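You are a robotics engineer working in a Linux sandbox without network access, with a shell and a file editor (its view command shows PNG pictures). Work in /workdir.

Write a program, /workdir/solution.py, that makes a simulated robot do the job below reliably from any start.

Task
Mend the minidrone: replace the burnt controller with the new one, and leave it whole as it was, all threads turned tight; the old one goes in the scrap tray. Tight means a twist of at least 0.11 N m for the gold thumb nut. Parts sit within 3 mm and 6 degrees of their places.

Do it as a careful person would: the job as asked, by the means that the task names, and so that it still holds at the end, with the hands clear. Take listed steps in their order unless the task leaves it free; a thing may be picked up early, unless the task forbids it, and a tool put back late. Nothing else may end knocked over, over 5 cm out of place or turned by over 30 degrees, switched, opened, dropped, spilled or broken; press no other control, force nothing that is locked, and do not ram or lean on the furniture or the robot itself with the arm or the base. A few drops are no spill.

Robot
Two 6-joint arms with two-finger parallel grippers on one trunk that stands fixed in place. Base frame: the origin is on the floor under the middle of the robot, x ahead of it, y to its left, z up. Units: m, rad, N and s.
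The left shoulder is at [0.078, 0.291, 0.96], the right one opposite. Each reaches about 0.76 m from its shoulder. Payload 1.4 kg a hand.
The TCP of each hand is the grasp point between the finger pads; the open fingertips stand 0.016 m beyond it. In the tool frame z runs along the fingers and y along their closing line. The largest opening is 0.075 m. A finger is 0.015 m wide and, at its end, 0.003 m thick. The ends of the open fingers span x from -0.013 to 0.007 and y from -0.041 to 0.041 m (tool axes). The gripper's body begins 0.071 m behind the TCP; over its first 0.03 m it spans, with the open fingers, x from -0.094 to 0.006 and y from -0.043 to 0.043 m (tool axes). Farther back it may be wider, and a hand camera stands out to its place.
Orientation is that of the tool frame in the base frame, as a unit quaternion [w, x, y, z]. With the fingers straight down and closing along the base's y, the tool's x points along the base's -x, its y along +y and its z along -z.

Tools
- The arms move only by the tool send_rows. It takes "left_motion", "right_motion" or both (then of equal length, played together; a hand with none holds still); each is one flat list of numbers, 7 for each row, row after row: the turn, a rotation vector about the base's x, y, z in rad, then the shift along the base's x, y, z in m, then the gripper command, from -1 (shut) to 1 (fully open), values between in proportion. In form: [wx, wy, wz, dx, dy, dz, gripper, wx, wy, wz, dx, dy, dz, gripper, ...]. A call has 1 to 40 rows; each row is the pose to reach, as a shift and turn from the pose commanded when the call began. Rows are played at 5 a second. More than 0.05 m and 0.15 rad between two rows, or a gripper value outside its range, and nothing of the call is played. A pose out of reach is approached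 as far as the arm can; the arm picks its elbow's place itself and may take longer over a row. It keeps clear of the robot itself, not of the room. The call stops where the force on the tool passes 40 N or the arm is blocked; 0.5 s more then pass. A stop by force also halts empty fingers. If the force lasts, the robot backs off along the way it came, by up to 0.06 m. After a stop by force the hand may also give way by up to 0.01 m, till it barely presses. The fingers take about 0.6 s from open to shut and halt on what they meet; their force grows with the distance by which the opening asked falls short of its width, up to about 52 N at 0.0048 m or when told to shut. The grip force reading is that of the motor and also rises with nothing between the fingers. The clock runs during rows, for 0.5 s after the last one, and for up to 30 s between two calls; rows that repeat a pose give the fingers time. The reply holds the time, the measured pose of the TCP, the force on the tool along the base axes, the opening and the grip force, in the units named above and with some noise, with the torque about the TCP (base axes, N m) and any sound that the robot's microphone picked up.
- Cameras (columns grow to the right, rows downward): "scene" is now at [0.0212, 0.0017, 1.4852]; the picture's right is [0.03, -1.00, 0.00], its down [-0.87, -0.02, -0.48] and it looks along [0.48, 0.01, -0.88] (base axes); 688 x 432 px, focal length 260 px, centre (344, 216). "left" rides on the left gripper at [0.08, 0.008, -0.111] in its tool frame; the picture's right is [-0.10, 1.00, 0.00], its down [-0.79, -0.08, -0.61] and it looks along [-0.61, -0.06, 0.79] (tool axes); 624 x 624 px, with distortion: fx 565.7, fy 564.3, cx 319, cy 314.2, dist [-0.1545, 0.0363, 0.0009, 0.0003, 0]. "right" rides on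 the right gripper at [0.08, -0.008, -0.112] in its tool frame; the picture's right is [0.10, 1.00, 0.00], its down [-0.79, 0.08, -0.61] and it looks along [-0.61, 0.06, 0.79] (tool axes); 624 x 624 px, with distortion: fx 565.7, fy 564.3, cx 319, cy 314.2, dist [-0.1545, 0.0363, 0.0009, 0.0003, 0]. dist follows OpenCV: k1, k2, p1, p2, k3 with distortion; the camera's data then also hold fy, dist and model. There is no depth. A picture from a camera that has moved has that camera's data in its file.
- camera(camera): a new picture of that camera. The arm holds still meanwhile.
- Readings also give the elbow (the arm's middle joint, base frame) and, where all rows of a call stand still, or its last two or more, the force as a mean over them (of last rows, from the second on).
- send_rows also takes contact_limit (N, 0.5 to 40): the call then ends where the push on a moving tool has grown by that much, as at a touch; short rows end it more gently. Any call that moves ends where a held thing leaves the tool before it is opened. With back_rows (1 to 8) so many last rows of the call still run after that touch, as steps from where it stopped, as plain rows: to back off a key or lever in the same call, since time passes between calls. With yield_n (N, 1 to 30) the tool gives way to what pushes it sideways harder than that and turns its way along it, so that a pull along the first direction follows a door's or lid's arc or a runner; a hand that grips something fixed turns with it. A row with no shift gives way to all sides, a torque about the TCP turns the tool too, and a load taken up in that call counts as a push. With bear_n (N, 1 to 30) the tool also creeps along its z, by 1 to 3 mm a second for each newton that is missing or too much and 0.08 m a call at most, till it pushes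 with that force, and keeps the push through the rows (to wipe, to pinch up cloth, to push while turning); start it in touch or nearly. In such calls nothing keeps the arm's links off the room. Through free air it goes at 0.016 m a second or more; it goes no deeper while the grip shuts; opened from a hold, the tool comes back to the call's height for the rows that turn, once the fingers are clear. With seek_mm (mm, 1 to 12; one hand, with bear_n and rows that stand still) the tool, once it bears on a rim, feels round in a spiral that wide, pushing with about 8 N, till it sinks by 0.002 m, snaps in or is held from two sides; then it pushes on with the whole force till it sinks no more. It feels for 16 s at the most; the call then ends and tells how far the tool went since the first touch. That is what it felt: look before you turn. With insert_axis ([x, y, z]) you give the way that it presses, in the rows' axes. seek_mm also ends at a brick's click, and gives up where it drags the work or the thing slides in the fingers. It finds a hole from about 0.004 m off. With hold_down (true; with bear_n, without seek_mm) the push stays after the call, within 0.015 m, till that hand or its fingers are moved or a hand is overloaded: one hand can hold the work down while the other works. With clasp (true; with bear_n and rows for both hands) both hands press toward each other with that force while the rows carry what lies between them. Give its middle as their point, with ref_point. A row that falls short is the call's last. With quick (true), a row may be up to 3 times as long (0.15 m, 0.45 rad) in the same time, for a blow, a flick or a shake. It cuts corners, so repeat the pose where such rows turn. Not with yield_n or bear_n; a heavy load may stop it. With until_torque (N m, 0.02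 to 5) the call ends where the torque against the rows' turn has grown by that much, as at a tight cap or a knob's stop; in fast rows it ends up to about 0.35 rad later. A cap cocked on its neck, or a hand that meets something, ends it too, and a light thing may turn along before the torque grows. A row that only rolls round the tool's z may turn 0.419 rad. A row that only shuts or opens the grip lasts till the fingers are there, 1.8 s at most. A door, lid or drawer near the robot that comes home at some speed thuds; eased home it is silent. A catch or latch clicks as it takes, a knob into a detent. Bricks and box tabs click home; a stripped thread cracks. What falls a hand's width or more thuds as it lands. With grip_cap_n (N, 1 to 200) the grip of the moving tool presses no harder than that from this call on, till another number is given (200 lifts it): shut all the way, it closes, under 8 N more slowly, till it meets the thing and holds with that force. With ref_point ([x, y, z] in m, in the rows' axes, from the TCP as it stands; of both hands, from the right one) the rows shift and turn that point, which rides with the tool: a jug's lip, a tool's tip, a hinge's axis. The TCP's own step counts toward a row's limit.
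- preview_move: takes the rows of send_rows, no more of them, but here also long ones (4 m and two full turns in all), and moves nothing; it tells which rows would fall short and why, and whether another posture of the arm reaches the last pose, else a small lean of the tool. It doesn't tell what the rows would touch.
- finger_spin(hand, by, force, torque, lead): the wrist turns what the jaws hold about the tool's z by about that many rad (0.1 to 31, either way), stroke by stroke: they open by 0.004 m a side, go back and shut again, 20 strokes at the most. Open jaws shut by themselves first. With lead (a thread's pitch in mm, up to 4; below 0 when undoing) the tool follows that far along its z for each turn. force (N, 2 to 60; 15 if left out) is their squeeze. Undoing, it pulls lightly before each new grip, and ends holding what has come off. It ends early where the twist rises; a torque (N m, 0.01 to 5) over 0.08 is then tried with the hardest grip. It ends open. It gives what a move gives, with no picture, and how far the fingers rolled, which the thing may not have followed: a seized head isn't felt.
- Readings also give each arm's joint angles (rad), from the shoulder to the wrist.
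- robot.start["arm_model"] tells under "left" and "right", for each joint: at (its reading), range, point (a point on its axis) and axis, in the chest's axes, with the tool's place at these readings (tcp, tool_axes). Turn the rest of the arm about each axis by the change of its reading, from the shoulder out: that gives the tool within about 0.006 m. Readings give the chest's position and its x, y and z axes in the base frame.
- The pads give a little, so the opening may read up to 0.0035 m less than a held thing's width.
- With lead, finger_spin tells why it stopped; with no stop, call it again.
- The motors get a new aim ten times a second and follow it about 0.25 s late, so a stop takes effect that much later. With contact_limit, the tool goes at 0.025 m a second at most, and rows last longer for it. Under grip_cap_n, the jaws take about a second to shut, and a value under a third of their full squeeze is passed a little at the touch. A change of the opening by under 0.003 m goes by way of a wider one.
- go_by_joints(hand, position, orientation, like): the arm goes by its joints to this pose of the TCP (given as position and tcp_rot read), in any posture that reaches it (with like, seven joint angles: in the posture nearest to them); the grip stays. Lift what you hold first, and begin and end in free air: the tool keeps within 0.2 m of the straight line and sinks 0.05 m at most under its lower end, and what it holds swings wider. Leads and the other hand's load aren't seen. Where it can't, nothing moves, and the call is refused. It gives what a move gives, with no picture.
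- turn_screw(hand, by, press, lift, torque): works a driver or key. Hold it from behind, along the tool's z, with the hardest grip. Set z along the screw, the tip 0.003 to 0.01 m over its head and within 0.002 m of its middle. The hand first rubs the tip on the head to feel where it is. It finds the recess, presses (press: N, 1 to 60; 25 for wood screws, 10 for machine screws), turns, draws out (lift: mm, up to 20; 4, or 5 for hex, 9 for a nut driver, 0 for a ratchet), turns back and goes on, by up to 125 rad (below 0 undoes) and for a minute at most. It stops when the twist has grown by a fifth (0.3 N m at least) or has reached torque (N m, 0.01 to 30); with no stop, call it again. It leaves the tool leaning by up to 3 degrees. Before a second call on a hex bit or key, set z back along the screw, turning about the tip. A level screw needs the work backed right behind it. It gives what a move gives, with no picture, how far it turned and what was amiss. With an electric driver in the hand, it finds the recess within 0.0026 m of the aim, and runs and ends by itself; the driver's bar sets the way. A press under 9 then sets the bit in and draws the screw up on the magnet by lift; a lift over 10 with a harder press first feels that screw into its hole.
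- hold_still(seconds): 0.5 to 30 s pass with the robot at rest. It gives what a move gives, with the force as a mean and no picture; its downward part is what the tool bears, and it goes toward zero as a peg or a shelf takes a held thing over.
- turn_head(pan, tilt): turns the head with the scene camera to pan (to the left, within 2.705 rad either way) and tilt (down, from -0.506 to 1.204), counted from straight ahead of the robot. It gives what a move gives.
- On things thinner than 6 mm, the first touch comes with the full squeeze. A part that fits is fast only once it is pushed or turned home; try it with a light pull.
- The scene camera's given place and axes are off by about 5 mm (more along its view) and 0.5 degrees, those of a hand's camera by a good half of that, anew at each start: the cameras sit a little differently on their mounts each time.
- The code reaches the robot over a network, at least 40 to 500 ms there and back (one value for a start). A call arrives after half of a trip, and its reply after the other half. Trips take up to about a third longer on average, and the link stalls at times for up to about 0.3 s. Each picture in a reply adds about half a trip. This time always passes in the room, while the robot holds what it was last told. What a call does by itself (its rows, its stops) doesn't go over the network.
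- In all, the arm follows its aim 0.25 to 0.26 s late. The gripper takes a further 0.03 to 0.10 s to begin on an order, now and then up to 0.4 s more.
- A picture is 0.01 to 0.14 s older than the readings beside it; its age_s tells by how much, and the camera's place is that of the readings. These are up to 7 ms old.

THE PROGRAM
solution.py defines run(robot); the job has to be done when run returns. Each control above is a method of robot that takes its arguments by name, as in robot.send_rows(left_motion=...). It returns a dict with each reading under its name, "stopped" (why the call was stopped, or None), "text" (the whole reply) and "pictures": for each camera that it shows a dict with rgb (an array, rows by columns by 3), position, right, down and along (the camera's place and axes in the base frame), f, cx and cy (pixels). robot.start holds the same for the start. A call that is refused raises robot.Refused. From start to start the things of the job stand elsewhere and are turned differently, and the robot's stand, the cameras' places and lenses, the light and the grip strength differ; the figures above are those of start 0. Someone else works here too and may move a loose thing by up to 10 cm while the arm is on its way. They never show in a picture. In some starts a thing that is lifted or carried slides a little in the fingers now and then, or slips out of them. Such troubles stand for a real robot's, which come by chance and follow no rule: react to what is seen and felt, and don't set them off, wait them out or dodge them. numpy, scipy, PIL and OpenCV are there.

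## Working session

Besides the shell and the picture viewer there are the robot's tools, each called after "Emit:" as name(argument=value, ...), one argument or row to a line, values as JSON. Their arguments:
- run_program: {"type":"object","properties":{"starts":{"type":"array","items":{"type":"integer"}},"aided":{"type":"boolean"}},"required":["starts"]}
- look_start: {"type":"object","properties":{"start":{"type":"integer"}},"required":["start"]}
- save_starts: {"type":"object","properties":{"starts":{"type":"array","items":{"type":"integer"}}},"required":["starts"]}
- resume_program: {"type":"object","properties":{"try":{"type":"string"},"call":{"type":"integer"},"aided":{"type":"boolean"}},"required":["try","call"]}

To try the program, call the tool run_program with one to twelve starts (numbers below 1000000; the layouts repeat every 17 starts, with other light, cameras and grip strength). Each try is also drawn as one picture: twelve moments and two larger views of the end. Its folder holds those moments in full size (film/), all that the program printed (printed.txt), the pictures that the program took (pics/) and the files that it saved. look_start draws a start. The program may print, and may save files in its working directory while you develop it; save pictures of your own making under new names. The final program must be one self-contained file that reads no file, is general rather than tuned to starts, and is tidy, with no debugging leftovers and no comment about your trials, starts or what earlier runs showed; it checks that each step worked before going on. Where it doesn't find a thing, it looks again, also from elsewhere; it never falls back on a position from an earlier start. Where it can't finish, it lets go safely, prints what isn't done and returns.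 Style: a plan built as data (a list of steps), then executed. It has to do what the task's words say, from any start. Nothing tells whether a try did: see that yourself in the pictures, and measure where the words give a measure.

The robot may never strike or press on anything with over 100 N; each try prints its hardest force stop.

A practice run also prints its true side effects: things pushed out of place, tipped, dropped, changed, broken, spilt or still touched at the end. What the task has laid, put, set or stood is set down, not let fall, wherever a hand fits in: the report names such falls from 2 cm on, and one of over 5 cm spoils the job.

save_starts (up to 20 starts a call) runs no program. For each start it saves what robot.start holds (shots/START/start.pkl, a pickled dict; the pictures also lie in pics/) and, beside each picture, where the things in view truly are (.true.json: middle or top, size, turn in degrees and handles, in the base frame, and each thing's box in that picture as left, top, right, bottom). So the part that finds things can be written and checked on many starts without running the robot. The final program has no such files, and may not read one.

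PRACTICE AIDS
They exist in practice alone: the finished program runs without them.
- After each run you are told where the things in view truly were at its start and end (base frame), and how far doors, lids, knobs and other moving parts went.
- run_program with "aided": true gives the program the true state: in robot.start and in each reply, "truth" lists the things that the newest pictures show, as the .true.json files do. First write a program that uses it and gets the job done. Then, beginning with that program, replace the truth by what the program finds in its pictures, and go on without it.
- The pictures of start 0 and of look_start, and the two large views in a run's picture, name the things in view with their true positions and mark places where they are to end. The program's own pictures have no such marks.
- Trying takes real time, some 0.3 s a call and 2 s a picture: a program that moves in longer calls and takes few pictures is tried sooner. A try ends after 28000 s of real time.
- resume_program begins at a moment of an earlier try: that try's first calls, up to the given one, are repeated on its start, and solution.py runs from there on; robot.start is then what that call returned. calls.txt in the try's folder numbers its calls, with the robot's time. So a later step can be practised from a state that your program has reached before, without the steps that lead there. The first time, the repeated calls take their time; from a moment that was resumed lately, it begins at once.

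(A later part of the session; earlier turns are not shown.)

```bash
cd /workdir; ls; ls src tmp runs; cat build.sh; wc -l src/*.py; cat src/a_geometry.py src/b_vision.py
```

```text
__pycache__
build.sh
old
pics
runs
shots
solution.py
src
start0
tmp
runs:
002_start1
003_start1
004_start2
005_start1
005_start3
005_start7
006_start1
006_start7
007_start1
007_start10
007_start7
008_start0
008_start1
008_start10
008_start11
008_start12
008_start13
008_start14
008_start2
008_start3
008_start5
008_start7
008_start9
009_start1
010_start1
011_start1
012_start1
013_start1
014_start1
015_start1
016_start1
017_start1
018_start13
019_start0
019_start10
019_start12
019_start14
019_start15
019_start2
019_start4
019_start5
019_start6
019_start7
019_start8
019_start9

src:
a_geometry.py
b_vision.py
base0.py
c_models.py
d_arm.py
e_bench.py
f_job.py
vis0.py
x1.py
x2.py
x3.py
x4.py
x4b.py
x5.py
x6.py
x7.py
x7b.py
x8.py
x9.py
x_common.py
z_dev.py

tmp:
a.png
an1.py
an2.py
b.png
ba0.py
ba1.py
ba2.py
ba3.py
ba5.py
balib.py
c.png
data8.py
dl.py
fing.pkl
fing.py
fing2.pkl
fing2.py
fing3.py
fing4.py
fix011.py
kin0.py
lib.py
m.png
mont.py
o1.py
obs8.pkl
obs8b.pkl
obs8c.pkl
r2.py
reach.py
resume.py
rl.py
scenes0.png
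scenes1.png
t1.py
t5.py
v1.py
v2.py
#!/bin/bash
cd /workdir; cat src/a_geometry.py src/b_vision.py src/c_models.py src/d_arm.py src/e_bench.py src/f_job.py src/z_dev.py ${1:+src/$1.py} > solution.py; python3 -m py_compile solution.py
   84 src/a_geometry.py
  217 src/b_vision.py
   60 src/base0.py
  109 src/c_models.py
  236 src/d_arm.py
  111 src/e_bench.py
  497 src/f_job.py
  112 src/vis0.py
   19 src/x1.py
   30 src/x2.py
   63 src/x3.py
   15 src/x4.py
   15 src/x4b.py
   63 src/x5.py
   67 src/x6.py
   19 src/x7.py
   15 src/x7b.py
   20 src/x8.py
    7 src/x9.py
   43 src/x_common.py
   83 src/z_dev.py
 1885 total
from collections import namedtuple

import cv2
import numpy as np
from scipy.spatial import ConvexHull
from scipy.spatial.transform import Rotation


# ------------------------------------------------------------------ geometry

def rot(vector):
    return cv2.Rodrigues(np.asarray(vector, float))[0]


def rotvec(matrix):
    return Rotation.from_matrix(matrix).as_rotvec()


def pose(turn=np.eye(3), place=(0, 0, 0)):
    T = np.eye(4)
    T[:3, :3], T[:3, 3] = turn, place
    return T


def shift(x=0.0, y=0.0, z=0.0):
    return pose(place=(x, y, z))


def spin(yaw):
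    return pose(rot([0, 0, yaw]))


def twist(x):
    """The pose given by three shifts and a rotation vector."""
    return pose(rot(x[3:]), x[:3])


def inv(T):
    return pose(T[:3, :3].T, -T[:3, :3].T @ T[:3, 3])


def apply(T, points):
    return np.asarray(points) @ T[:3, :3].T + T[:3, 3]


def difference(A, B):
    """Shift and turn, in the outer axes, that take pose B to pose A."""
    return np.r_[A[:3, 3] - B[:3, 3], rotvec(A[:3, :3] @ B[:3, :3].T)]


def moved(T, step):
    return pose(rot(step[3:]) @ T[:3, :3], T[:3, 3] + step[:3])


def wrap(angle):
    return (angle + np.pi) % (2 * np.pi) - np.pi


def yaw_of(T):
    return np.arctan2(T[1, 0] - T[0, 1], T[0, 0] + T[1, 1])


def lean_of(T):
    return np.arccos(np.clip(T[2, 2], -1, 1))


def level(T, z):
    """The pose stood upright at height z."""
    return shift(T[0, 3], T[1, 3], z) @ spin(yaw_of(T))


def circle(radius, centre=(0, 0), corners=24):
    angles = np.arange(corners) * 2 * np.pi / corners
    return np.c_[np.cos(angles), np.sin(angles)] * radius + centre


def box(half_x, half_y, rounding=0.0, centre=(0, 0)):
    points = []
    for quarter, (sx, sy) in enumerate([(1, 1), (-1, 1), (-1, -1), (1, -1)]):
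        for part in np.linspace(0, 1, 4) if rounding else [0]:
            angle = (quarter + part) * np.pi / 2
            points.append([sx * (half_x - rounding) + rounding * np.cos(angle),
                           sy * (half_y - rounding) + rounding * np.sin(angle)])
    return np.array(points) + centre


# -------------------------------------------------------------------- vision

# Weights of red, green and blue that are higher inside a surface than around it.
PINK, WOOD, GOLD = (.5, -1, .5), (.6, .4, -.5), (.5, .5, -1)
GREEN, PURPLE, RED = (-.5, 1, -.5), (.2, -1, .8), (1, -.5, -.5)
LIGHT, DARK = (.4, .4, .2), (-.4, -.4, -.2)
ANY = (0, 0, 0)                                              # any change of colour counts


class View:
    """A picture with its lens."""

    def __init__(self, picture):
        self.rgb = np.asarray(picture['rgb'], np.float32)
        self.smooth = cv2.GaussianBlur(self.rgb, (0, 0), 0.7)
        self.size = np.array(self.rgb.shape[1::-1])
        self.focal = np.array([picture['f'], picture.get('fy', picture['f'])])
        self.centre = np.array([picture['cx'], picture['cy']])
        self.dist = np.array(picture.get('dist', np.zeros(5)), float)
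        axes = np.array([picture['right'], picture['down'], picture['along']]).T
        self.given = pose(rot(rotvec(axes)), picture['position'])

    def pixels(self, points):
        depth = np.maximum(points[..., 2], 1e-3)
        x, y = points[..., 0] / depth, points[..., 1] / depth
        r = np.minimum(x * x + y * y, 1.2)
        k1, k2, p1, p2, k3 = self.dist
        gain = 1 + r * (k1 + r * (k2 + r * k3))
        return np.stack([x * gain + 2 * p1 * x * y + p2 * (r + 2 * x * x),
                         y * gain + p1 * (r + 2 * y * y) + 2 * p2 * x * y], -1) * self.focal + self.centre

    def rays(self, pixels):
        matrix = np.array([[self.focal[0], 0, self.centre[0]], [0, self.focal[1], self.centre[1]], [0, 0, 1]])
        flat = cv2.undistortPoints(np.array(pixels, float).reshape(-1, 1, 2), matrix, self.dist)[:, 0]
        return np.c_[flat, np.ones(len(flat))]

    def shows(self, points):
        uv = self.pixels(points)
        return (points[:, 2] > 0.02) & (uv > 4).all(1) & (uv < self.size - 5).all(1)

    def colours(self, uv):
        uv = uv.astype(np.float32)
        return cv2.remap(self.smooth, uv[..., 0], uv[..., 1], cv2.INTER_CUBIC, borderMode=cv2.BORDER_REPLICATE)

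    def top_view(self, eye, screens, places, height):
        """The colours at a grid of places on a level plane, and which of them the camera sees."""
        points = apply(inv(eye), np.c_[places.reshape(-1, 2), np.full(places.size // 2, height)])
        seen = self.shows(points)
        for planes in screens:
            seen[seen] = ~hidden(points[seen], planes)
        return self.colours(self.pixels(points).reshape(places.shape)).clip(0, 255), seen.reshape(places.shape[:2])

    def normals(self, C, points, tangents):
        """Where edge points appear, and the outward direction of their edge there."""
        uv = self.pixels(apply(C, points))
        along = self.pixels(apply(C, points + tangents * 1e-4)) - uv
        along /= np.linalg.norm(along, axis=1)[:, None] + 1e-12
        return uv, np.c_[-along[:, 1], along[:, 0]]

    def edges(self, uv, normals, tints, reach):
        """Offset and trust of the best edge across each point."""
        steps = np.arange(-reach - 1, reach + 1.01, 0.5)
        line = self.colours(uv[:, None] + steps[None, :, None] * normals[:, None])
        drop, steps = line[:, :-2] - line[:, 2:], steps[1:-1]
        slope = np.where(tints.any(1)[:, None], np.einsum('nsc,nc->ns', drop, tints), .7 * np.linalg.norm(drop, axis=2))
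        rows, last = np.arange(len(uv)), len(steps) - 2
        peak = np.clip((slope * np.exp(-.5 * (steps / reach) ** 2)).argmax(1), 1, last)
        for _ in range(2):
            here = slope[rows, peak]
            peak = np.clip(peak + (slope[rows, peak + 1] > here) - (slope[rows, peak - 1] > here), 1, last)
        before, here, after = (slope[rows, peak + i] for i in (-1, 0, 1))
        found = (here >= before) & (here >= after)
        offset = steps[peak] + found * .25 * (before - after) / np.minimum(before - 2 * here + after, -1e-6)
        return offset, np.clip((here * found - 2) / 8, 0, 1)


class Prism:
    """A convex upright piece of a model. With a tint, its outline is looked for; if solid, it hides others."""

    def __init__(self, outline, bottom, top, tint=None, solid=True, spacing=0.003):
        self.corners, self.bottom, self.top = np.array(outline, float), bottom, top
        self.tint, self.solid, self.spacing = tint, solid and top > bottom, spacing
        sides = np.roll(self.corners, -1, 0) - self.corners
        lengths = np.linalg.norm(sides, axis=1)
        self.along = sides / lengths[:, None]
        self.outward = np.c_[self.along[:, 1], -self.along[:, 0]]
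        self.offsets = (self.outward * self.corners).sum(1)
        counts = np.maximum(1, np.round(lengths / spacing).astype(int))
        self.side = np.repeat(np.arange(len(sides)), counts)
        parts = np.concatenate([(np.arange(n) + .5) / n for n in counts])
        self.points = self.corners[self.side] + sides[self.side] * parts[:, None]
        self.planes = np.r_[np.c_[self.outward, 0 * lengths, -self.offsets], [[0, 0, 1, -top], [0, 0, -1, bottom]]]

    def outline(self, eye):
        """Points and tangents of the silhouette seen from above."""
        facing = self.outward @ eye[:2] > self.offsets
        heights = np.where(facing[self.side], self.bottom, self.top)
        points, tangents = [np.c_[self.points, heights]], [np.c_[self.along[self.side], 0 * heights]]
        heights = np.arange(self.bottom + self.spacing / 2, self.top - self.spacing / 2, self.spacing / 1.5)
        for i in np.nonzero(facing != np.roll(facing, 1))[0]:
            points.append(np.c_[np.tile(self.corners[i], (len(heights), 1)), heights])
            tangents.append(np.tile([0, 0, -1. if facing[i] else 1.], (len(heights), 1)))
        return np.concatenate(points), np.concatenate(tangents)


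def hidden(points, planes):
    """Which points lie in or behind a convex body, all in the camera's frame."""
    slope = points @ planes[:, :3].T
    with np.errstate(divide='ignore', invalid='ignore'):
        cut = -planes[:, 3] / slope
    enters, leaves = np.where(slope < 0, cut, 0).max(1), np.where(slope > 0, cut, 1).min(1)
    return (enters < leaves) & (enters < 0.995)


def visible_edges(view, models, poses, screens):
    """For each model at its pose, the points, tangents and tints of the edges that nothing hides."""
    solids = [(piece, piece.planes @ inv(C)) for model, C in zip(models, poses) for piece in model if piece.solid]
    solids += [(None, planes) for planes in screens]
    lines = [(i, piece, *piece.outline(inv(C)[:3, 3]))
             for i, (model, C) in enumerate(zip(models, poses)) for piece in model if piece.tint]
    line = np.concatenate([np.full(len(points), n) for n, (_, _, points, _) in enumerate(lines)])
    points, tangents = (np.concatenate([entry[k] for entry in lines]) for k in (2, 3))
    seen = np.concatenate([apply(poses[i], points) for i, _, points, _ in lines])
    keep = np.nonzero(view.shows(seen))[0]
    for solid, planes in solids:
        own = np.array([piece is solid for _, piece, _, _ in lines])[line[keep]]
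        keep = keep[own | ~hidden(seen[keep], planes)]
    owner = np.array([entry[0] for entry in lines])[line]
    tints = np.array([entry[1].tint for entry in lines], float)[line]
    return [(points[part], tangents[part], tints[part]) for part in (keep[owner[keep] == i] for i in range(len(models)))]


def refine(views, places, edges, spread, reaches):
    """Finds the numbers x that pull outlines onto the edges in the pictures.

    For each outline there is a view, and places(x) and edges(poses) give its pose in the camera's frame and
    its visible edges. Spread is how large each number may be. Gives x, and for each outline how many of its
    points lie on an edge and how many are in view."""
    spread = np.array(spread, float)
    free = np.nonzero(spread)[0]
    x, prior = np.zeros(len(spread)), np.diag(spread[free] ** -2)
    for reach in reaches:
        poses, matches = places(x), []
        for view, C, (points, tangents, tints) in zip(views, poses, edges(poses)):
            uv, normals = view.normals(C, points, tangents)
            offset, trust = view.edges(uv, normals, tints, reach) if len(points) else (np.zeros(0), np.zeros(0))
            matches.append((view, points, uv + offset[:, None] * normals, normals, trust))
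        for _ in range(3):
            tried = np.array([places(x)] + [places(x + 1e-5 * nudge) for nudge in np.eye(len(x))[free]])
            normal, pull, counts = prior.copy(), prior @ x[free], []
            for i, (view, points, aims, normals, trust) in enumerate(matches):
                seen = points @ tried[:, i, :3, :3].transpose(0, 2, 1) + tried[:, i, None, :3, 3]
                misses = ((view.pixels(seen) - aims) * normals).sum(-1)
                miss, slopes = misses[0], (misses[1:] - misses[0]) / 1e-5
                weight = trust / (1 + (3 * miss / reach) ** 2) ** 2
                normal += (slopes * weight) @ slopes.T
                pull += slopes @ (weight * miss)
                counts.append((trust[np.abs(miss) < 1].sum(), len(miss)))
            x[free] -= np.linalg.solve(normal, pull)
    return x, np.array(counts)


def slide(view, poses, edges, span, turns=(0,), scales=(1,)):
    """Shifts, turns and scales outlines together over the picture. Gives the best move in the camera's frame."""
    points = np.concatenate([apply(C, edge[0]) for C, edge in zip(poses, edges)])
    tangents = np.concatenate([edge[1] @ C[:3, :3].T for C, edge in zip(poses, edges)])
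    tints = np.concatenate([edge[2] for edge in edges])
    if not len(points):
        return np.eye(4)
    uv, normals = view.normals(np.eye(4), points, tangents)
    small = cv2.GaussianBlur(cv2.resize(view.rgb, None, fx=.25, fy=.25, interpolation=cv2.INTER_AREA), (0, 0), 0.8)
    half = int(span) // 4
    rim = half + 40
    slopes = np.pad(np.dstack([np.gradient(small, axis=1), np.gradient(small, axis=0)]), ((rim, rim), (rim, rim), (0, 0)))
    middle, best = uv.mean(0), (-np.inf,)
    weights = -np.c_[tints * normals[:, :1], tints * normals[:, 1:]].astype(np.float32)
    for turn in turns:
        for scale in scales:
            cells = np.round(((uv - middle) @ rot([0, 0, turn])[:2, :2].T * scale + middle - 1.5) / 4).astype(int) + rim
            score = sum(np.clip(slopes[v - half:v + half + 1, u - half:u + half + 1] @ weight, -3, 8)
                        for (u, v), weight in zip(cells, weights))
            row, column = np.unravel_index(score.argmax(), score.shape)
            best = max(best, (score.max(), turn, scale, 4. * (column - half), 4. * (row - half)))
    _, turn, scale, *offset = best
    old, new = (ray / np.linalg.norm(ray) for ray in view.rays([middle, middle + offset]))
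    depth = np.linalg.norm(points.mean(0))
    return pose(rot(np.cross(old, new)) @ rot(old * turn)) @ pose(place=old * depth * (1 / scale - 1))


def grid(centre, radius, cell):
    steps = np.arange(-int(radius / cell), int(radius / cell) + 1) * cell
    return np.stack(np.meshgrid(centre[0] + steps, centre[1] + steps, indexing='ij'), -1)


def patches(view, eye, screens, kind, centre, radius):
    """The places on the bench where something has the colour and size of this kind, the likeliest first."""
    cell = kind.patch / 5
    places = grid(centre, radius + 2 * kind.patch, cell)
    colours, seen = view.top_view(eye, screens, places, BENCH + kind.height)
    if not seen.any():
        return []
    saturation = cv2.cvtColor(colours, cv2.COLOR_RGB2HSV)[..., 1]
    grey = np.median(colours[seen & (saturation <= np.median(saturation[seen]))], 0) + 1
    hue, saturation, value = cv2.split(cv2.cvtColor(colours / grey * grey.mean(), cv2.COLOR_RGB2HSV))
    like = seen * np.exp(-(wrap(np.radians(hue - kind.hue)) / .45) ** 4) * np.clip(3 * saturation * value / (value + 20), 0, 1)
    away = np.linalg.norm(grid((0, 0), 11.5, 1), axis=-1)
    inside, around = (cv2.filter2D(like, -1, mask) / np.maximum(cv2.filter2D(1. * seen, -1, mask), .7 * mask.sum())
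                      for mask in (np.clip(6 - away, 0, 1), 1. * (np.abs(away - 9) < 2)))
    score, found = (inside - around) * (np.linalg.norm(places - centre[:2], axis=-1) < radius), []
    while score.max() > .15 and len(found) < 4:
        best = np.unravel_index(score.argmax(), score.shape)
        near = np.linalg.norm(places - places[best], axis=-1) < 2 * kind.patch
        found.append(shift(*places[near & (score > .85 * score[best])].mean(0), BENCH))
        score[near] = 0
    return found
```

```bash
cd /workdir; cat src/c_models.py src/d_arm.py
```

```text
# -------------------------------------------------------------------- models
# The drone's frame has its origin on the bench under its middle, and y toward its tail.
# Each loose part has its origin in the middle of its underside.

BENCH = 0.78
STUD_Y = 0.042
PINS = [(x, y) for x in (-.01525, .01525) for y in (-.01525, .01525)]


def mark(outline, height, tint):
    return Prism(outline, height, height, tint)


def jig_model():
    return [Prism(box(.08366, .08366), .0008, .0082, WOOD, spacing=.006),
            Prism(box(.08366, .08366), .0083, .0083, WOOD, spacing=.006)]


def frame_model():
    model = [Prism(box(.015, .0617, .005), .0227, .0265, DARK), Prism(box(.023, .0235), .0227, .0265)]
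    model += [Prism(circle(.0015, pin, 6), .027, .049) for pin in PINS]
    for sy in (-1, 1):
        model += [Prism(box(.013, .0044, .002, (0, sy * STUD_Y)), .027, .0505, PINK),
                  Prism(circle(.0025, (0, sy * STUD_Y), 8), .051, .060),
                  Prism(box(.0105, .011, centre=(0, sy * .058)), .026, .046)]
        for sx in (-1, 1):
            motor = np.array([sx, sy]) * .05805
            turn = rot([0, 0, np.arctan2(sy, sx)])[:2, :2]
            model += [Prism(box(.03, .0054, centre=(.05, 0)) @ turn.T, .0227, .0265, DARK),
                      Prism(circle(.0125, motor, 12), .009, .026),
                      Prism(circle(.0102, motor, 12), .020, .038),
                      Prism(circle(.0105, motor), .03845, .04045, PINK),
                      Prism(circle(.0025, motor, 6), .040, .052)]
    return model


def nut_model():
    return [Prism(circle(.0099), .0073, .019, GOLD), mark(circle(.00277, corners=12), .0191, DARK)]


def canopy_model():
    return [Prism(box(.018, .054, .007), 0, .002, ANY),
            Prism(box(.014, .013), .0051, .0053, PINK),
            Prism(box(.014, .013), .002, .005),
            Prism(box(.008, .008), .004, .020),
            *(mark(circle(.0028, (0, y), 12), .0021, ANY) for y in (-STUD_Y, STUD_Y))]


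def eyelets():
    return [mark(circle(radius, pin, 12), .009, tint) for pin in PINS for radius, tint in ((.00345, GOLD), (.00216, DARK))]


def board_model():
    return [Prism(box(.02, .02, .0035), 0, .0085, PURPLE), *eyelets(),
            mark([(0, -.012), (.0091, -.0008), (-.0091, -.0008)], .0086, LIGHT),
            mark(box(.00355, .006, centre=(0, .0052)), .0086, LIGHT)]


def controller_model():
    return [Prism(box(.0215, .0215, .0038), 0, .0085, GREEN), *eyelets(),
            Prism(box(.011, .003, centre=(0, .0255)), .001, .007)]


def tray_model():
    return [Prism(box(.065, .05, .008), .0005, .028, RED, solid=False, spacing=.005)]


# size: half its extent; hue, patch, height: the coloured patch that gives it away, its half width and its height;
# period: the turn after which it looks the same. A part is gripped across its x, where it has the given width, with
# the fingertips `low` above its underside; it is clear of its pins or studs once lifted by `rise`.
Kind = namedtuple('Kind', 'model size hue patch height period width low rise', defaults=(0,) * 8)
FRAME = Kind(frame_model())
JIG = Kind(jig_model(), (.084, .084), 325, .014, .060, np.pi)
TRAY = Kind(tray_model(), (.065, .05), 2, .055, .02, np.pi)
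NUT = Kind(nut_model(), (.01, .01), 44, .01, .014, 0, .019, .008, .006)
CANOPY = Kind(canopy_model(), (.018, .054), 325, .014, .008, np.pi, .016, .009, .008)
BOARD = Kind(board_model(), (.02, .02), 275, .02, .007, 2 * np.pi, .040, .0025, .0135)
CONTROLLER = Kind(controller_model(), (.0215, .029), 145, .0215, .007, 2 * np.pi, .043, .002, .0225)

# The outline of a finger as its hand's camera sees it: x, y outward from the pad, z in the tool frame.
FINGER_CORNERS = np.array([[-.04515, .00197, -.028], [-.01809, .00015, .00205], [-.00526, .0001, .016],
                           [.00508, .00012, .016], [.00609, .0025, .016], [.00575, .00305, .015],
                           [.00572, .00552, .001], [.00596, .00761, -.0116], [.00615, .0193, -.04]])
FINGER_EDGES = [(0, 1, 16), (1, 2, 8), (2, 3, 4), (3, 4, 3), (5, 6, 8), (6, 7, 6), (7, 8, 12)]
# Sections through a finger: z, least x, greatest y.
FINGER_SECTIONS = [(.016, -.0053, .003), (-.012, -.031, .0077), (-.07, -.08, .032)]


def finger_outline(gap):
    points, tangents = [], []
    for side in (1, -1):
        corners = (FINGER_CORNERS + [0, gap / 2, 0]) * [1, side, 1]
        for a, b, count in FINGER_EDGES:
            edge = corners[b] - corners[a]
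            points.append(corners[a] + (np.arange(count)[:, None] + .5) / count * edge)
            tangents.append(np.tile(edge / np.linalg.norm(edge), (count, 1)))
    points = np.concatenate(points)
    return points, np.concatenate(tangents), np.tile(ANY, (len(points), 1))


def hand_bodies(gap):
    """Fingers and palm as convex bodies in the tool frame."""
    hulls = [[[x, y, z] for x in (-.1, .012) for y in (-.1, .1) for z in (-.058, -.1)]]
    for side in (1, -1):
        for pair in zip(FINGER_SECTIONS, FINGER_SECTIONS[1:]):
            hulls.append([[x, side * (gap / 2 + y), z] for z, back, out in pair for x in (back, .006) for y in (0, out)])
    return [ConvexHull(hull).equations - [0, 0, 0, .0007] for hull in hulls]


# ---------------------------------------------------------------------- arms

JOINTS = [0, 1, 3, 4, 5, 6]                                  # the third joint of the readings never moves
FRICTION = np.array([7.5, 28, 15, 16, 16, 15]) * 1e-3        # how far each joint trails its command
DOWNWARD = np.array([1, 1, 1, -1, 1, 1])                     # the ways the joints turn on a last approach
WIDE = 0.075
TRAVEL = BENCH + .125                                        # at this height the hand clears the drone
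NEAREST = 0.26                                               # nearer than this the hand meets the robot's stand


class Trouble(Exception):
    """A step did not come off."""


def hand_turn(yaw, tilt):
    """Fingers down and leaning by tilt toward yaw, with the camera behind them."""
    return pose(rot([0, 0, yaw]) @ rot([0, -tilt, 0]) @ np.diag([-1., 1, -1]))


def heading_of(T):
    return np.arctan2(-T[1, 0], -T[0, 0])


def up(T, height):
    return shift(z=height) @ T


def raised(T):
    return up(T, max(0, TRAVEL - T[2, 3]))


class Chain:
    """The kinematics of one arm."""

    def __init__(self, start, side):
        model, chest = start['arm_model'][side], np.array(start['chest position'])
        self.axes = np.array(model['axis'])[JOINTS]
        self.axes /= np.linalg.norm(self.axes, axis=1)[:, None]
        self.points = np.array(model['point'])[JOINTS] + chest
        self.rest = np.array(model['at'])[JOINTS]
        self.range = np.array(model['range'])[JOINTS]
        self.tool = pose(rot(rotvec(np.array(model['tool_axes']).T)), model['tcp'] + chest)

    def forward(self, q):
        """The tool's pose and its Jacobian."""
        T, points, axes = np.eye(4), [], []
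        for axis, point, angle in zip(self.axes, self.points, q - self.rest):
            points.append(apply(T, point))
            axes.append(T[:3, :3] @ axis)
            turn = rot(axis * angle)
            T = T @ pose(turn, point - turn @ point)
        T = T @ self.tool
        return T, np.r_[np.cross(axes, T[:3, 3] - points).T, np.transpose(axes)]

    def pose(self, q):
        return self.forward(q)[0]

    def bearing(self, T):
        return np.arctan2(T[1, 3] - self.points[0, 1], T[0, 3] - self.points[0, 0])

    def roll(self, T):
        """How far the hand is turned from the way the arm points."""
        return wrap(heading_of(T) - self.bearing(T))

    def guess(self, T):
        """Rough joint angles for T, with the elbow up."""
        sense = self.axes[0, 2]
        return np.array([sense * self.bearing(T), .6, 1.3, 1, 1.57, -sense * self.roll(T)])

    def solve(self, T, q):
        """The joint angles near q that give T, or None."""
        q = np.array(q, float)
        for _ in range(20):
            at, J = self.forward(q)
            error = difference(T, at)
            if np.abs(error).max() < 1e-6:
                return q
            step = np.linalg.solve(J.T @ J + 1e-6 * np.eye(6), J.T @ error)
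            q += step * min(1, 0.4 / np.abs(step).max())
        return None


class Arm:
    """One arm with its hand camera. Poses are true ones: the joint readings plus the offsets last seen."""

    def __init__(self, robot, side):
        self.robot, self.side, self.chain = robot, side, Chain(robot.start, side)
        self.offsets, self.bias = np.zeros(6), np.zeros(6)
        self.take(robot.start)
        self.command, self.aim, self.opening = self.q.copy(), self.q.copy(), self.gap
        view = View(robot.start['pictures'][side])
        self.given_mount = inv(self.chain.pose(self.q)) @ view.given
        self.mount, self.finger_views, self.anchors = self.given_mount, [], []
        self.home = shift(.28, np.sign(self.chain.points[0, 1]) * .4, .98) @ hand_turn(0, 0)

    def take(self, reply):
        """Merges the rounded readings of joints and tool into joint angles."""
        q = np.array(reply[self.side + '_joint angles'])[JOINTS]
        w, *xyz = reply[self.side + '_tcp_rot']
        at, J = self.chain.forward(q)
        error = difference(pose(Rotation.from_quat([*xyz, w]).as_matrix(), reply[self.side + '_position']), at)
        weight = 1 / np.repeat([7e-5, 6e-4], 3)
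        self.q = q + np.linalg.lstsq(np.r_[J * weight[:, None], np.eye(6) / 5e-4],
                                     np.r_[error * weight, np.zeros(6)], rcond=None)[0]
        self.gap = reply[self.side + '_finger_gap']
        return reply

    @property
    def pose(self):
        return self.chain.pose(self.q + self.offsets)

    @property
    def eye(self):
        return self.pose @ self.mount

    def room(self, q):
        """How far these readings are from the joints' limits."""
        return np.minimum(q - self.chain.range[:, 0], self.chain.range[:, 1] - q).min()

    def reaches(self, T):
        """Whether the arm works well at T: clear of its stand and its limits, and not stretched out."""
        if T[0, 3] < NEAREST or abs(self.chain.roll(T)) > 2.1:
            return False
        q = self.chain.solve(T, self.chain.guess(T))
        return q is not None and q[2] > .55 and self.room(q - self.offsets) > (.09 if self.anchors else .18)

    def angles(self, T, near):
        """The readings at which the tool is at T."""
        q = self.chain.solve(T, near + self.offsets)
        if q is None or self.room(q - self.offsets) < .02:
            raise Trouble('a pose is out of reach')
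        return q - self.offsets

    def play(self, commands, openings=None, **options):
        """Sends joint commands as rows, with the fingers' opening for each."""
        openings = np.broadcast_to(self.opening if openings is None else openings, len(commands))
        most = (.13, .4) if options.get('quick') else (.045, .14)
        rows, last = [], self.command
        for command, opening in zip(commands, openings):
            step = difference(self.chain.pose(command), self.chain.pose(last))
            count = int(max(np.linalg.norm(step[:3]) / most[0], np.linalg.norm(step[3:]) / most[1])) + 1
            rows += [(last + (command - last) * (i + 1) / count, opening) for i in range(count)]
            last = command
        for first in range(0, len(rows), 40):
            batch, origin = rows[first:first + 40], self.chain.pose(self.command)
            motion = [float(number) for command, opening in batch for number in
                      (*np.roll(difference(self.chain.pose(command), origin), 3), np.clip(2 * opening / WIDE - 1, -1, 1))]
            reply = self.take(self.robot.send_rows(**{self.side + '_motion': motion}, **options))
            self.command, self.opening = batch[-1]
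            if reply['stopped']:
                self.command, self.aim = self.q.copy(), self.q.copy()
                if 'until_torque' not in options:
                    raise Trouble('the arm stopped: %s' % reply['stopped'])
                break
        return reply

    def ahead(self, path):
        """Commands that run ahead of a path of joint angles by what friction takes."""
        lead, last, commands = np.clip(self.command - self.bias - self.aim, -FRICTION, FRICTION), self.aim, []
        for q in path:
            lead = np.clip(lead + 4 * (q - last), -FRICTION, FRICTION)
            commands.append(q + lead + self.bias)
            last = q
        self.aim = last
        return commands

    def line(self, T, pace, start=None):
        """Joint angles along the straight way to T, slowing toward its end. What is level in the hand stays so."""
        path, chain = [self.aim if start is None else start], self.chain
        here = chain.pose(path[0] + self.offsets)
        turn = chain.bearing(T) + chain.roll(T) - chain.bearing(here) - chain.roll(here)
        way = difference(pose(rot([0, 0, -turn]) @ T[:3, :3], T[:3, 3]), here)
        length = max(np.linalg.norm(way[:3]), .2 * np.hypot(turn, np.linalg.norm(way[3:])))
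        for part in np.linspace(0, 1, int(1.5 * length / pace) + 3)[1:] if length > 1e-4 else []:
            part = part * part * (3 - 2 * part)
            path.append(self.angles(moved(moved(here, way * part), np.eye(6)[5] * turn * part), path[-1]))
        return path[1:] or path

    def move(self, T, pace=.004, **options):
        return self.play(self.ahead(self.line(T, pace)), **options)

    def travel(self, T, opening=None):
        """Goes to T over the top of things, taking the offsets seen nearest to there."""
        if self.anchors:
            self.offsets = min(self.anchors[::-1], key=lambda anchor: np.linalg.norm(
                difference(anchor[0], T) * np.repeat([1, .05], 3)))[1]
        path = self.line(raised(self.chain.pose(self.aim + self.offsets)), .03)
        rising = len(path)
        for goal, pace in ((raised(T), .04), (T, .025)):
            path += self.line(goal, pace, path[-1])
        opening = self.opening if opening is None else opening
        self.play(self.ahead(path), [self.opening] * rising + [opening] * (len(path) - rising), quick=True)

    def rest(self):
        if np.abs(difference(self.pose, self.home)[:3]).max() > .04:
            self.travel(self.home)

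    def settle(self, T, opening=None, run_up=.02):
        """Comes to rest at T, all joints creeping up to it from the same side."""
        self.aim = self.angles(T, self.aim)
        end = self.aim + self.bias + DOWNWARD * FRICTION
        start = self.aim + self.bias - DOWNWARD * (FRICTION + run_up)
        slack = self.aim + self.bias + DOWNWARD * (FRICTION - run_up - .004)
        self.play([start] * 3 + list(np.linspace(slack, end, int(run_up / .004) + 2)) + [end], opening)
        self.bias += .6 * (self.aim - self.q)

    def grip(self, opening, **options):
        return self.play([self.command] * 3, opening, **options)

    def picture(self):
        view = View(self.robot.camera(camera=self.side)['pictures'][self.side])
        self.q = self.chain.solve(view.given @ inv(self.given_mount), self.q)
        return view

    def screens(self):
        return [planes @ self.mount for planes in hand_bodies(self.gap)]

    def calibrate(self, view):
        """Finds where the camera sits on the hand from the outline of the open fingers."""
        self.finger_views.append(view)
        views, C = self.finger_views, inv(self.given_mount)
        outlines = [finger_outline(WIDE)] * len(views)
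        x, counts = refine(views, lambda x: [C @ twist(x)] * len(views), lambda poses: outlines,
                           [.003] * 6, (24, 18, 12, 8, 6, 4, 3, 2, 2))
        self.mount = inv(C @ twist(x))
        return counts[:, 0].sum() / counts[:, 1].sum()

    def anchor(self, eye):
        """Takes the camera's true pose, as a picture told it."""
        q = self.chain.solve(eye @ inv(self.mount), self.q + self.offsets)
        if q is not None:
            self.offsets = q - self.q
            self.anchors = [old for old in self.anchors if np.abs(difference(old[0], self.pose)).max() > .03]
            self.anchors.append((self.pose, self.offsets))
```

```bash
cd /workdir; cat src/e_bench.py src/z_dev.py
```

```text
# ------------------------------------------------------ what is on the bench

# How far a thing may be from where it is thought to be, along and about its own axes.
FIXED = (.005, .005, .005, .012, .012, .012)
LYING = (.005, .005, .005, .012, .012, .06)
SEATED = (.0004, .0004, 0, 0, 0, .004)
THREADED = (0, 0, .001, 0, 0, 0)
HELD = (.001, .001, .001, .02, .02, .02)
LOOSE = (.002, .002, .002, .04, .04, .03)

Fit = namedtuple('Fit', 'seen locals counts')


class Thing:
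    """Something of a kind, with a pose on its base: another thing, an arm's tool, or the room (None)."""

    def __init__(self, name, kind, base=None, seat=np.eye(4), play=LYING):
        self.name, self.kind = name, kind
        self.base, self.seat, self.local, self.play = base, seat, seat, play
        self.met = self.shown = 0
        self.heading = None

    @property
    def pose(self):
        return self.local if self.base is None else self.base.pose @ self.local

    @property
    def root(self):
        """The arm that holds it, or the thing on the bench that carries it."""
        return self if self.base is None else self.base.root if isinstance(self.base, Thing) else self.base

    @property
    def share(self):
        return self.met / max(self.shown, 1)

    def hand_to(self, base, play):
        """Keeps its place in the room and takes another base."""
        self.local = self.pose if base is None else inv(base.pose) @ self.pose
        self.base, self.play = base, play


def track(view, things, seen, arm=None, span=20):
    """Fits things to a picture. The first stands on the bench, about at `seen` in the camera's frame; the others
    are on it or in the hand."""
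    models, screens = [thing.kind.model for thing in things], arm.screens() if arm else []
    priors = [thing.seat if thing.play is SEATED else thing.local for thing in things]

    def places(x):
        placed = {arm: inv(arm.mount)} if arm else {}
        for thing, prior, step in zip(things, priors, x.reshape(-1, 6)):
            placed[thing] = (seen if thing is things[0] else placed[thing.base] @ prior) @ twist(step)
        return [placed[thing] for thing in things]

    def edges(poses):
        return visible_edges(view, models, poses, screens)

    if span:
        poses, wide = places(np.zeros(6 * len(things))), span > 30
        on_bench = [pair for thing, *pair in zip(things, poses, edges(poses)) if thing.root is things[0]]
        seen = slide(view, *zip(*on_bench), span, np.arange(-2, 3) * .04 if wide else (0,),
                     (.93, 1, 1.07) if wide else (1,)) @ seen
    x, counts = refine([view] * len(things), places, edges, np.concatenate([thing.play for thing in things]),
                       (10, 6, 4, 3, 2, 2) if arm else (4, 3, 2, 2))
    return Fit(places(x)[0], [prior @ twist(step) for prior, step in zip(priors, x.reshape(-1, 6))], counts)


def recognise(view, things, eye, place, arm=None):
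    """The best fit of things[0], with what it carries, near a place and at any yaw, and the share of its edges met."""
    own, period = [thing.root is things[0] for thing in things], things[0].kind.period

    def best(seen, yaws):
        return max((track(view, things, seen @ spin(yaw), arm, 20 if arm else 0) for yaw in yaws),
                   key=lambda fit: fit.counts[own, 0].sum())

    fit = best(inv(eye) @ place, np.arange(-.01, np.pi / 2 if period > np.pi else period, np.pi / 12))
    fit = best(inv(eye) @ standing(eye, fit.seen), np.arange(-.01, period - .1 if period else 0, np.pi / 2))
    met, shown = fit.counts[own].sum(0)
    return fit, met / max(shown, 30)


def standing(eye, seen):
    """The pose on the bench of something seen from a camera whose own pose is less sure."""
    P = eye @ seen
    ray = P[:3, 3] - eye[:3, 3]
    return shift(*(P[:3, 3] + ray * (BENCH - P[2, 3]) / ray[2])) @ spin(yaw_of(P))


class BenchMap:
    """Where the bench top is bare: the plain stretch beside the jig that no edge crosses in the head's picture."""

    CELL, RADIUS = .004, .42

    def __init__(self, view, jig, movable):
        self.places = grid(jig.pose[:2, 3], self.RADIUS, self.CELL)
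        colours, seen = view.top_view(view.given, [], self.places, BENCH)
        colours = np.log(cv2.GaussianBlur(colours, (0, 0), .8) + 40)
        edges = np.linalg.norm(np.gradient(colours, axis=(0, 1)), axis=(0, 3)) > .08
        for thing in movable:
            edges &= ~self.covered(thing, .02)
        lines = cv2.connectedComponents(edges.astype(np.uint8))[1]
        edges &= np.bincount(lines.ravel())[lines] > 30
        plain = cv2.erode((seen & ~edges & ~self.covered(jig, 0)).astype(np.uint8), np.ones((5, 5)))
        stretches = cv2.connectedComponents(plain, connectivity=4)[1]
        beside = np.bincount(stretches[self.covered(jig, .05) & (plain > 0)], minlength=1).argmax()
        self.bare = cv2.dilate((stretches == beside).astype(np.uint8), np.ones((7, 7))) > 0

    def covered(self, thing, margin):
        local = (self.places - thing.pose[:2, 3]) @ thing.pose[:2, :2]
        return (np.abs(local) < np.array(thing.kind.size) + margin).all(-1)


# ------------------------------------------------------------- dev harness
import pickle, traceback, time, base64, zlib
np.set_printoptions(precision=4, suppress=True, linewidth=200)
LOG = []; SPY = None; RESUME = None; TEXT = []
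def note(kind, **kw):
    LOG.append(dict(kind=kind, **kw))
def mm(x, d=1): return np.round(np.asarray(x) * 1000, d)
def trace(*a):
    TEXT.append('%5.1f n=%d ' % (SPY.t, SPY.n) + ' '.join(str(round(float(x), 3)) if isinstance(x, (float, np.floating)) else str(x) for x in a))
class Stop(BaseException): pass
def trace_stop(job):
    note('step', n=SPY.n, state=snapshot(job)); raise Stop()
def trace_truth(job, *names):
    if SPY.truth: trace('   truth', [(t['name'][:6], mm(np.array(t['centre']) - SPY.origin, 0).tolist(), t['yaw'], t['tilt']) for t in SPY.truth if 'centre' in t and any(n in t['name'] for n in names)])
def trace_look(job, arm, things, fit):
    eye = things[0].pose @ inv(fit.seen)
    trace('   look', things[0].name, ' '.join('%s:%d/%d' % (t.name[:3], t.met, t.shown) for t in things), 'jump', mm(difference(eye @ inv(arm.mount), arm.pose)[:3]))
    note('look', n=SPY.n, side=arm.side, eye=eye, mount=arm.mount, gap=arm.gap, tag=job.step, q=arm.q, offsets=arm.offsets, poses={t.name: t.pose for t in things}, counts={t.name: (t.met, t.shown) for t in things}, state=snapshot(job), seen=fit.seen)
class Spy:
    def __init__(s, robot):
        s.r = robot; s.start = robot.start; s.Refused = robot.Refused; s.n = 0; s.truth = robot.start.get('truth'); s.t = 0
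    @property
    def origin(s):
        c = [t for t in s.start['truth'] if t['name'] == 'minidrone frame'] or [t for t in s.truth if t['name'] == 'minidrone frame']
        return np.r_[c[0]['centre'][:2], BENCH] if c else np.zeros(3)
    def __getattr__(s, name):
        f = getattr(s.r, name)
        def call(**kw):
            s.n += 1
            o = f(**kw)
            if o.get('truth'): s.truth = o['truth']
            s.t = o.get('time_s', s.t)
            small = {k: v for k, v in o.items() if k != 'pictures'}
            small['pictures'] = {c: {k: v for k, v in p.items() if k != 'rgb'} for c, p in (o.get('pictures') or {}).items()}
            note('call', n=s.n, name=name, kw=kw, o=small)
            if o.get('stopped'): trace('STOPPED', o['stopped'])
            for line in o.get('text', '').split('\n'):
                if 'sound' in line or 'heard' in line: trace('SOUND', line)
            return o
        return call
PLAYS = 'FIXED SEATED THREADED LYING HELD LOOSE GRIPPED'.split()
def snapshot(job):
    nm = lambda b: None if b is None else b.side if isinstance(b, Arm) else b.name
    plain = lambda o, skip: {k: v for k, v in o.__dict__.items() if k not in skip}
    return pickle.loads(pickle.dumps(dict(index=job.index,
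        arms={a.side: dict(plain(a, ('robot', 'chain', 'finger_views')), finger_views=[None] * len(a.finger_views)) for a in job.arms},
        things=[dict(plain(t, ('kind',)), base=nm(t.base), play=([p for p in PLAYS if globals().get(p) is t.play] or [t.play])[0]) for t in job.things])))
def restore(job, S, bench):
    by = dict(job.named); by.update({a.side: a for a in job.arms}); by[None] = None
    for h, d in S['arms'].items():
        by[h].__dict__.update(d); by[h].finger_views = [None] * 3 if d['finger_views'] else []
    for d in S['things']:
        t = by[d['name']]; t.__dict__.update(d); t.base = by[d['base']]; t.play = globals()[d['play']] if isinstance(d['play'], str) else d['play']
    job.bench = BenchMap.__new__(BenchMap); job.bench.__dict__.update(bench)
def run(robot):
    global SPY
    SPY = spy = Spy(robot); job = None
    try:
        first = 0
        if RESUME:
            st, S, bench, spy.n = pickle.loads(zlib.decompress(base64.b64decode(RESUME)))
            for p in st['pictures'].values(): p['rgb'] = np.zeros((8, 8, 3))
            spy.start = st
        job = Job(spy)
        if RESUME:
            restore(job, S, bench); first = S['index']
        (globals().get('experiment') or dev_plan)(job, first)
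    except Stop:
        pass
    except Exception:
        trace(traceback.format_exc()); print(traceback.format_exc()[-700:])
    finally:
        st = {k: v for k, v in spy.start.items() if k != 'pictures'}
        st['pictures'] = {c: {k: v for k, v in p.items() if k != 'rgb'} for c, p in (spy.start.get('pictures') or {}).items()}
        st['bench'] = job and job.bench and job.bench.__dict__
        pickle.dump((st, LOG), open('log.pkl', 'wb')); open('trace.txt', 'w').write('\n'.join(TEXT) + '\n')
def dev_plan(job, first):
    for job.index in range(first, len(PLAN)):
        action, *names = job.step = PLAN[job.index]
        trace('=====', *job.step); note('step', n=SPY.n, state=snapshot(job))
        getattr(job, action)(*(job.named[name] for name in names))
```

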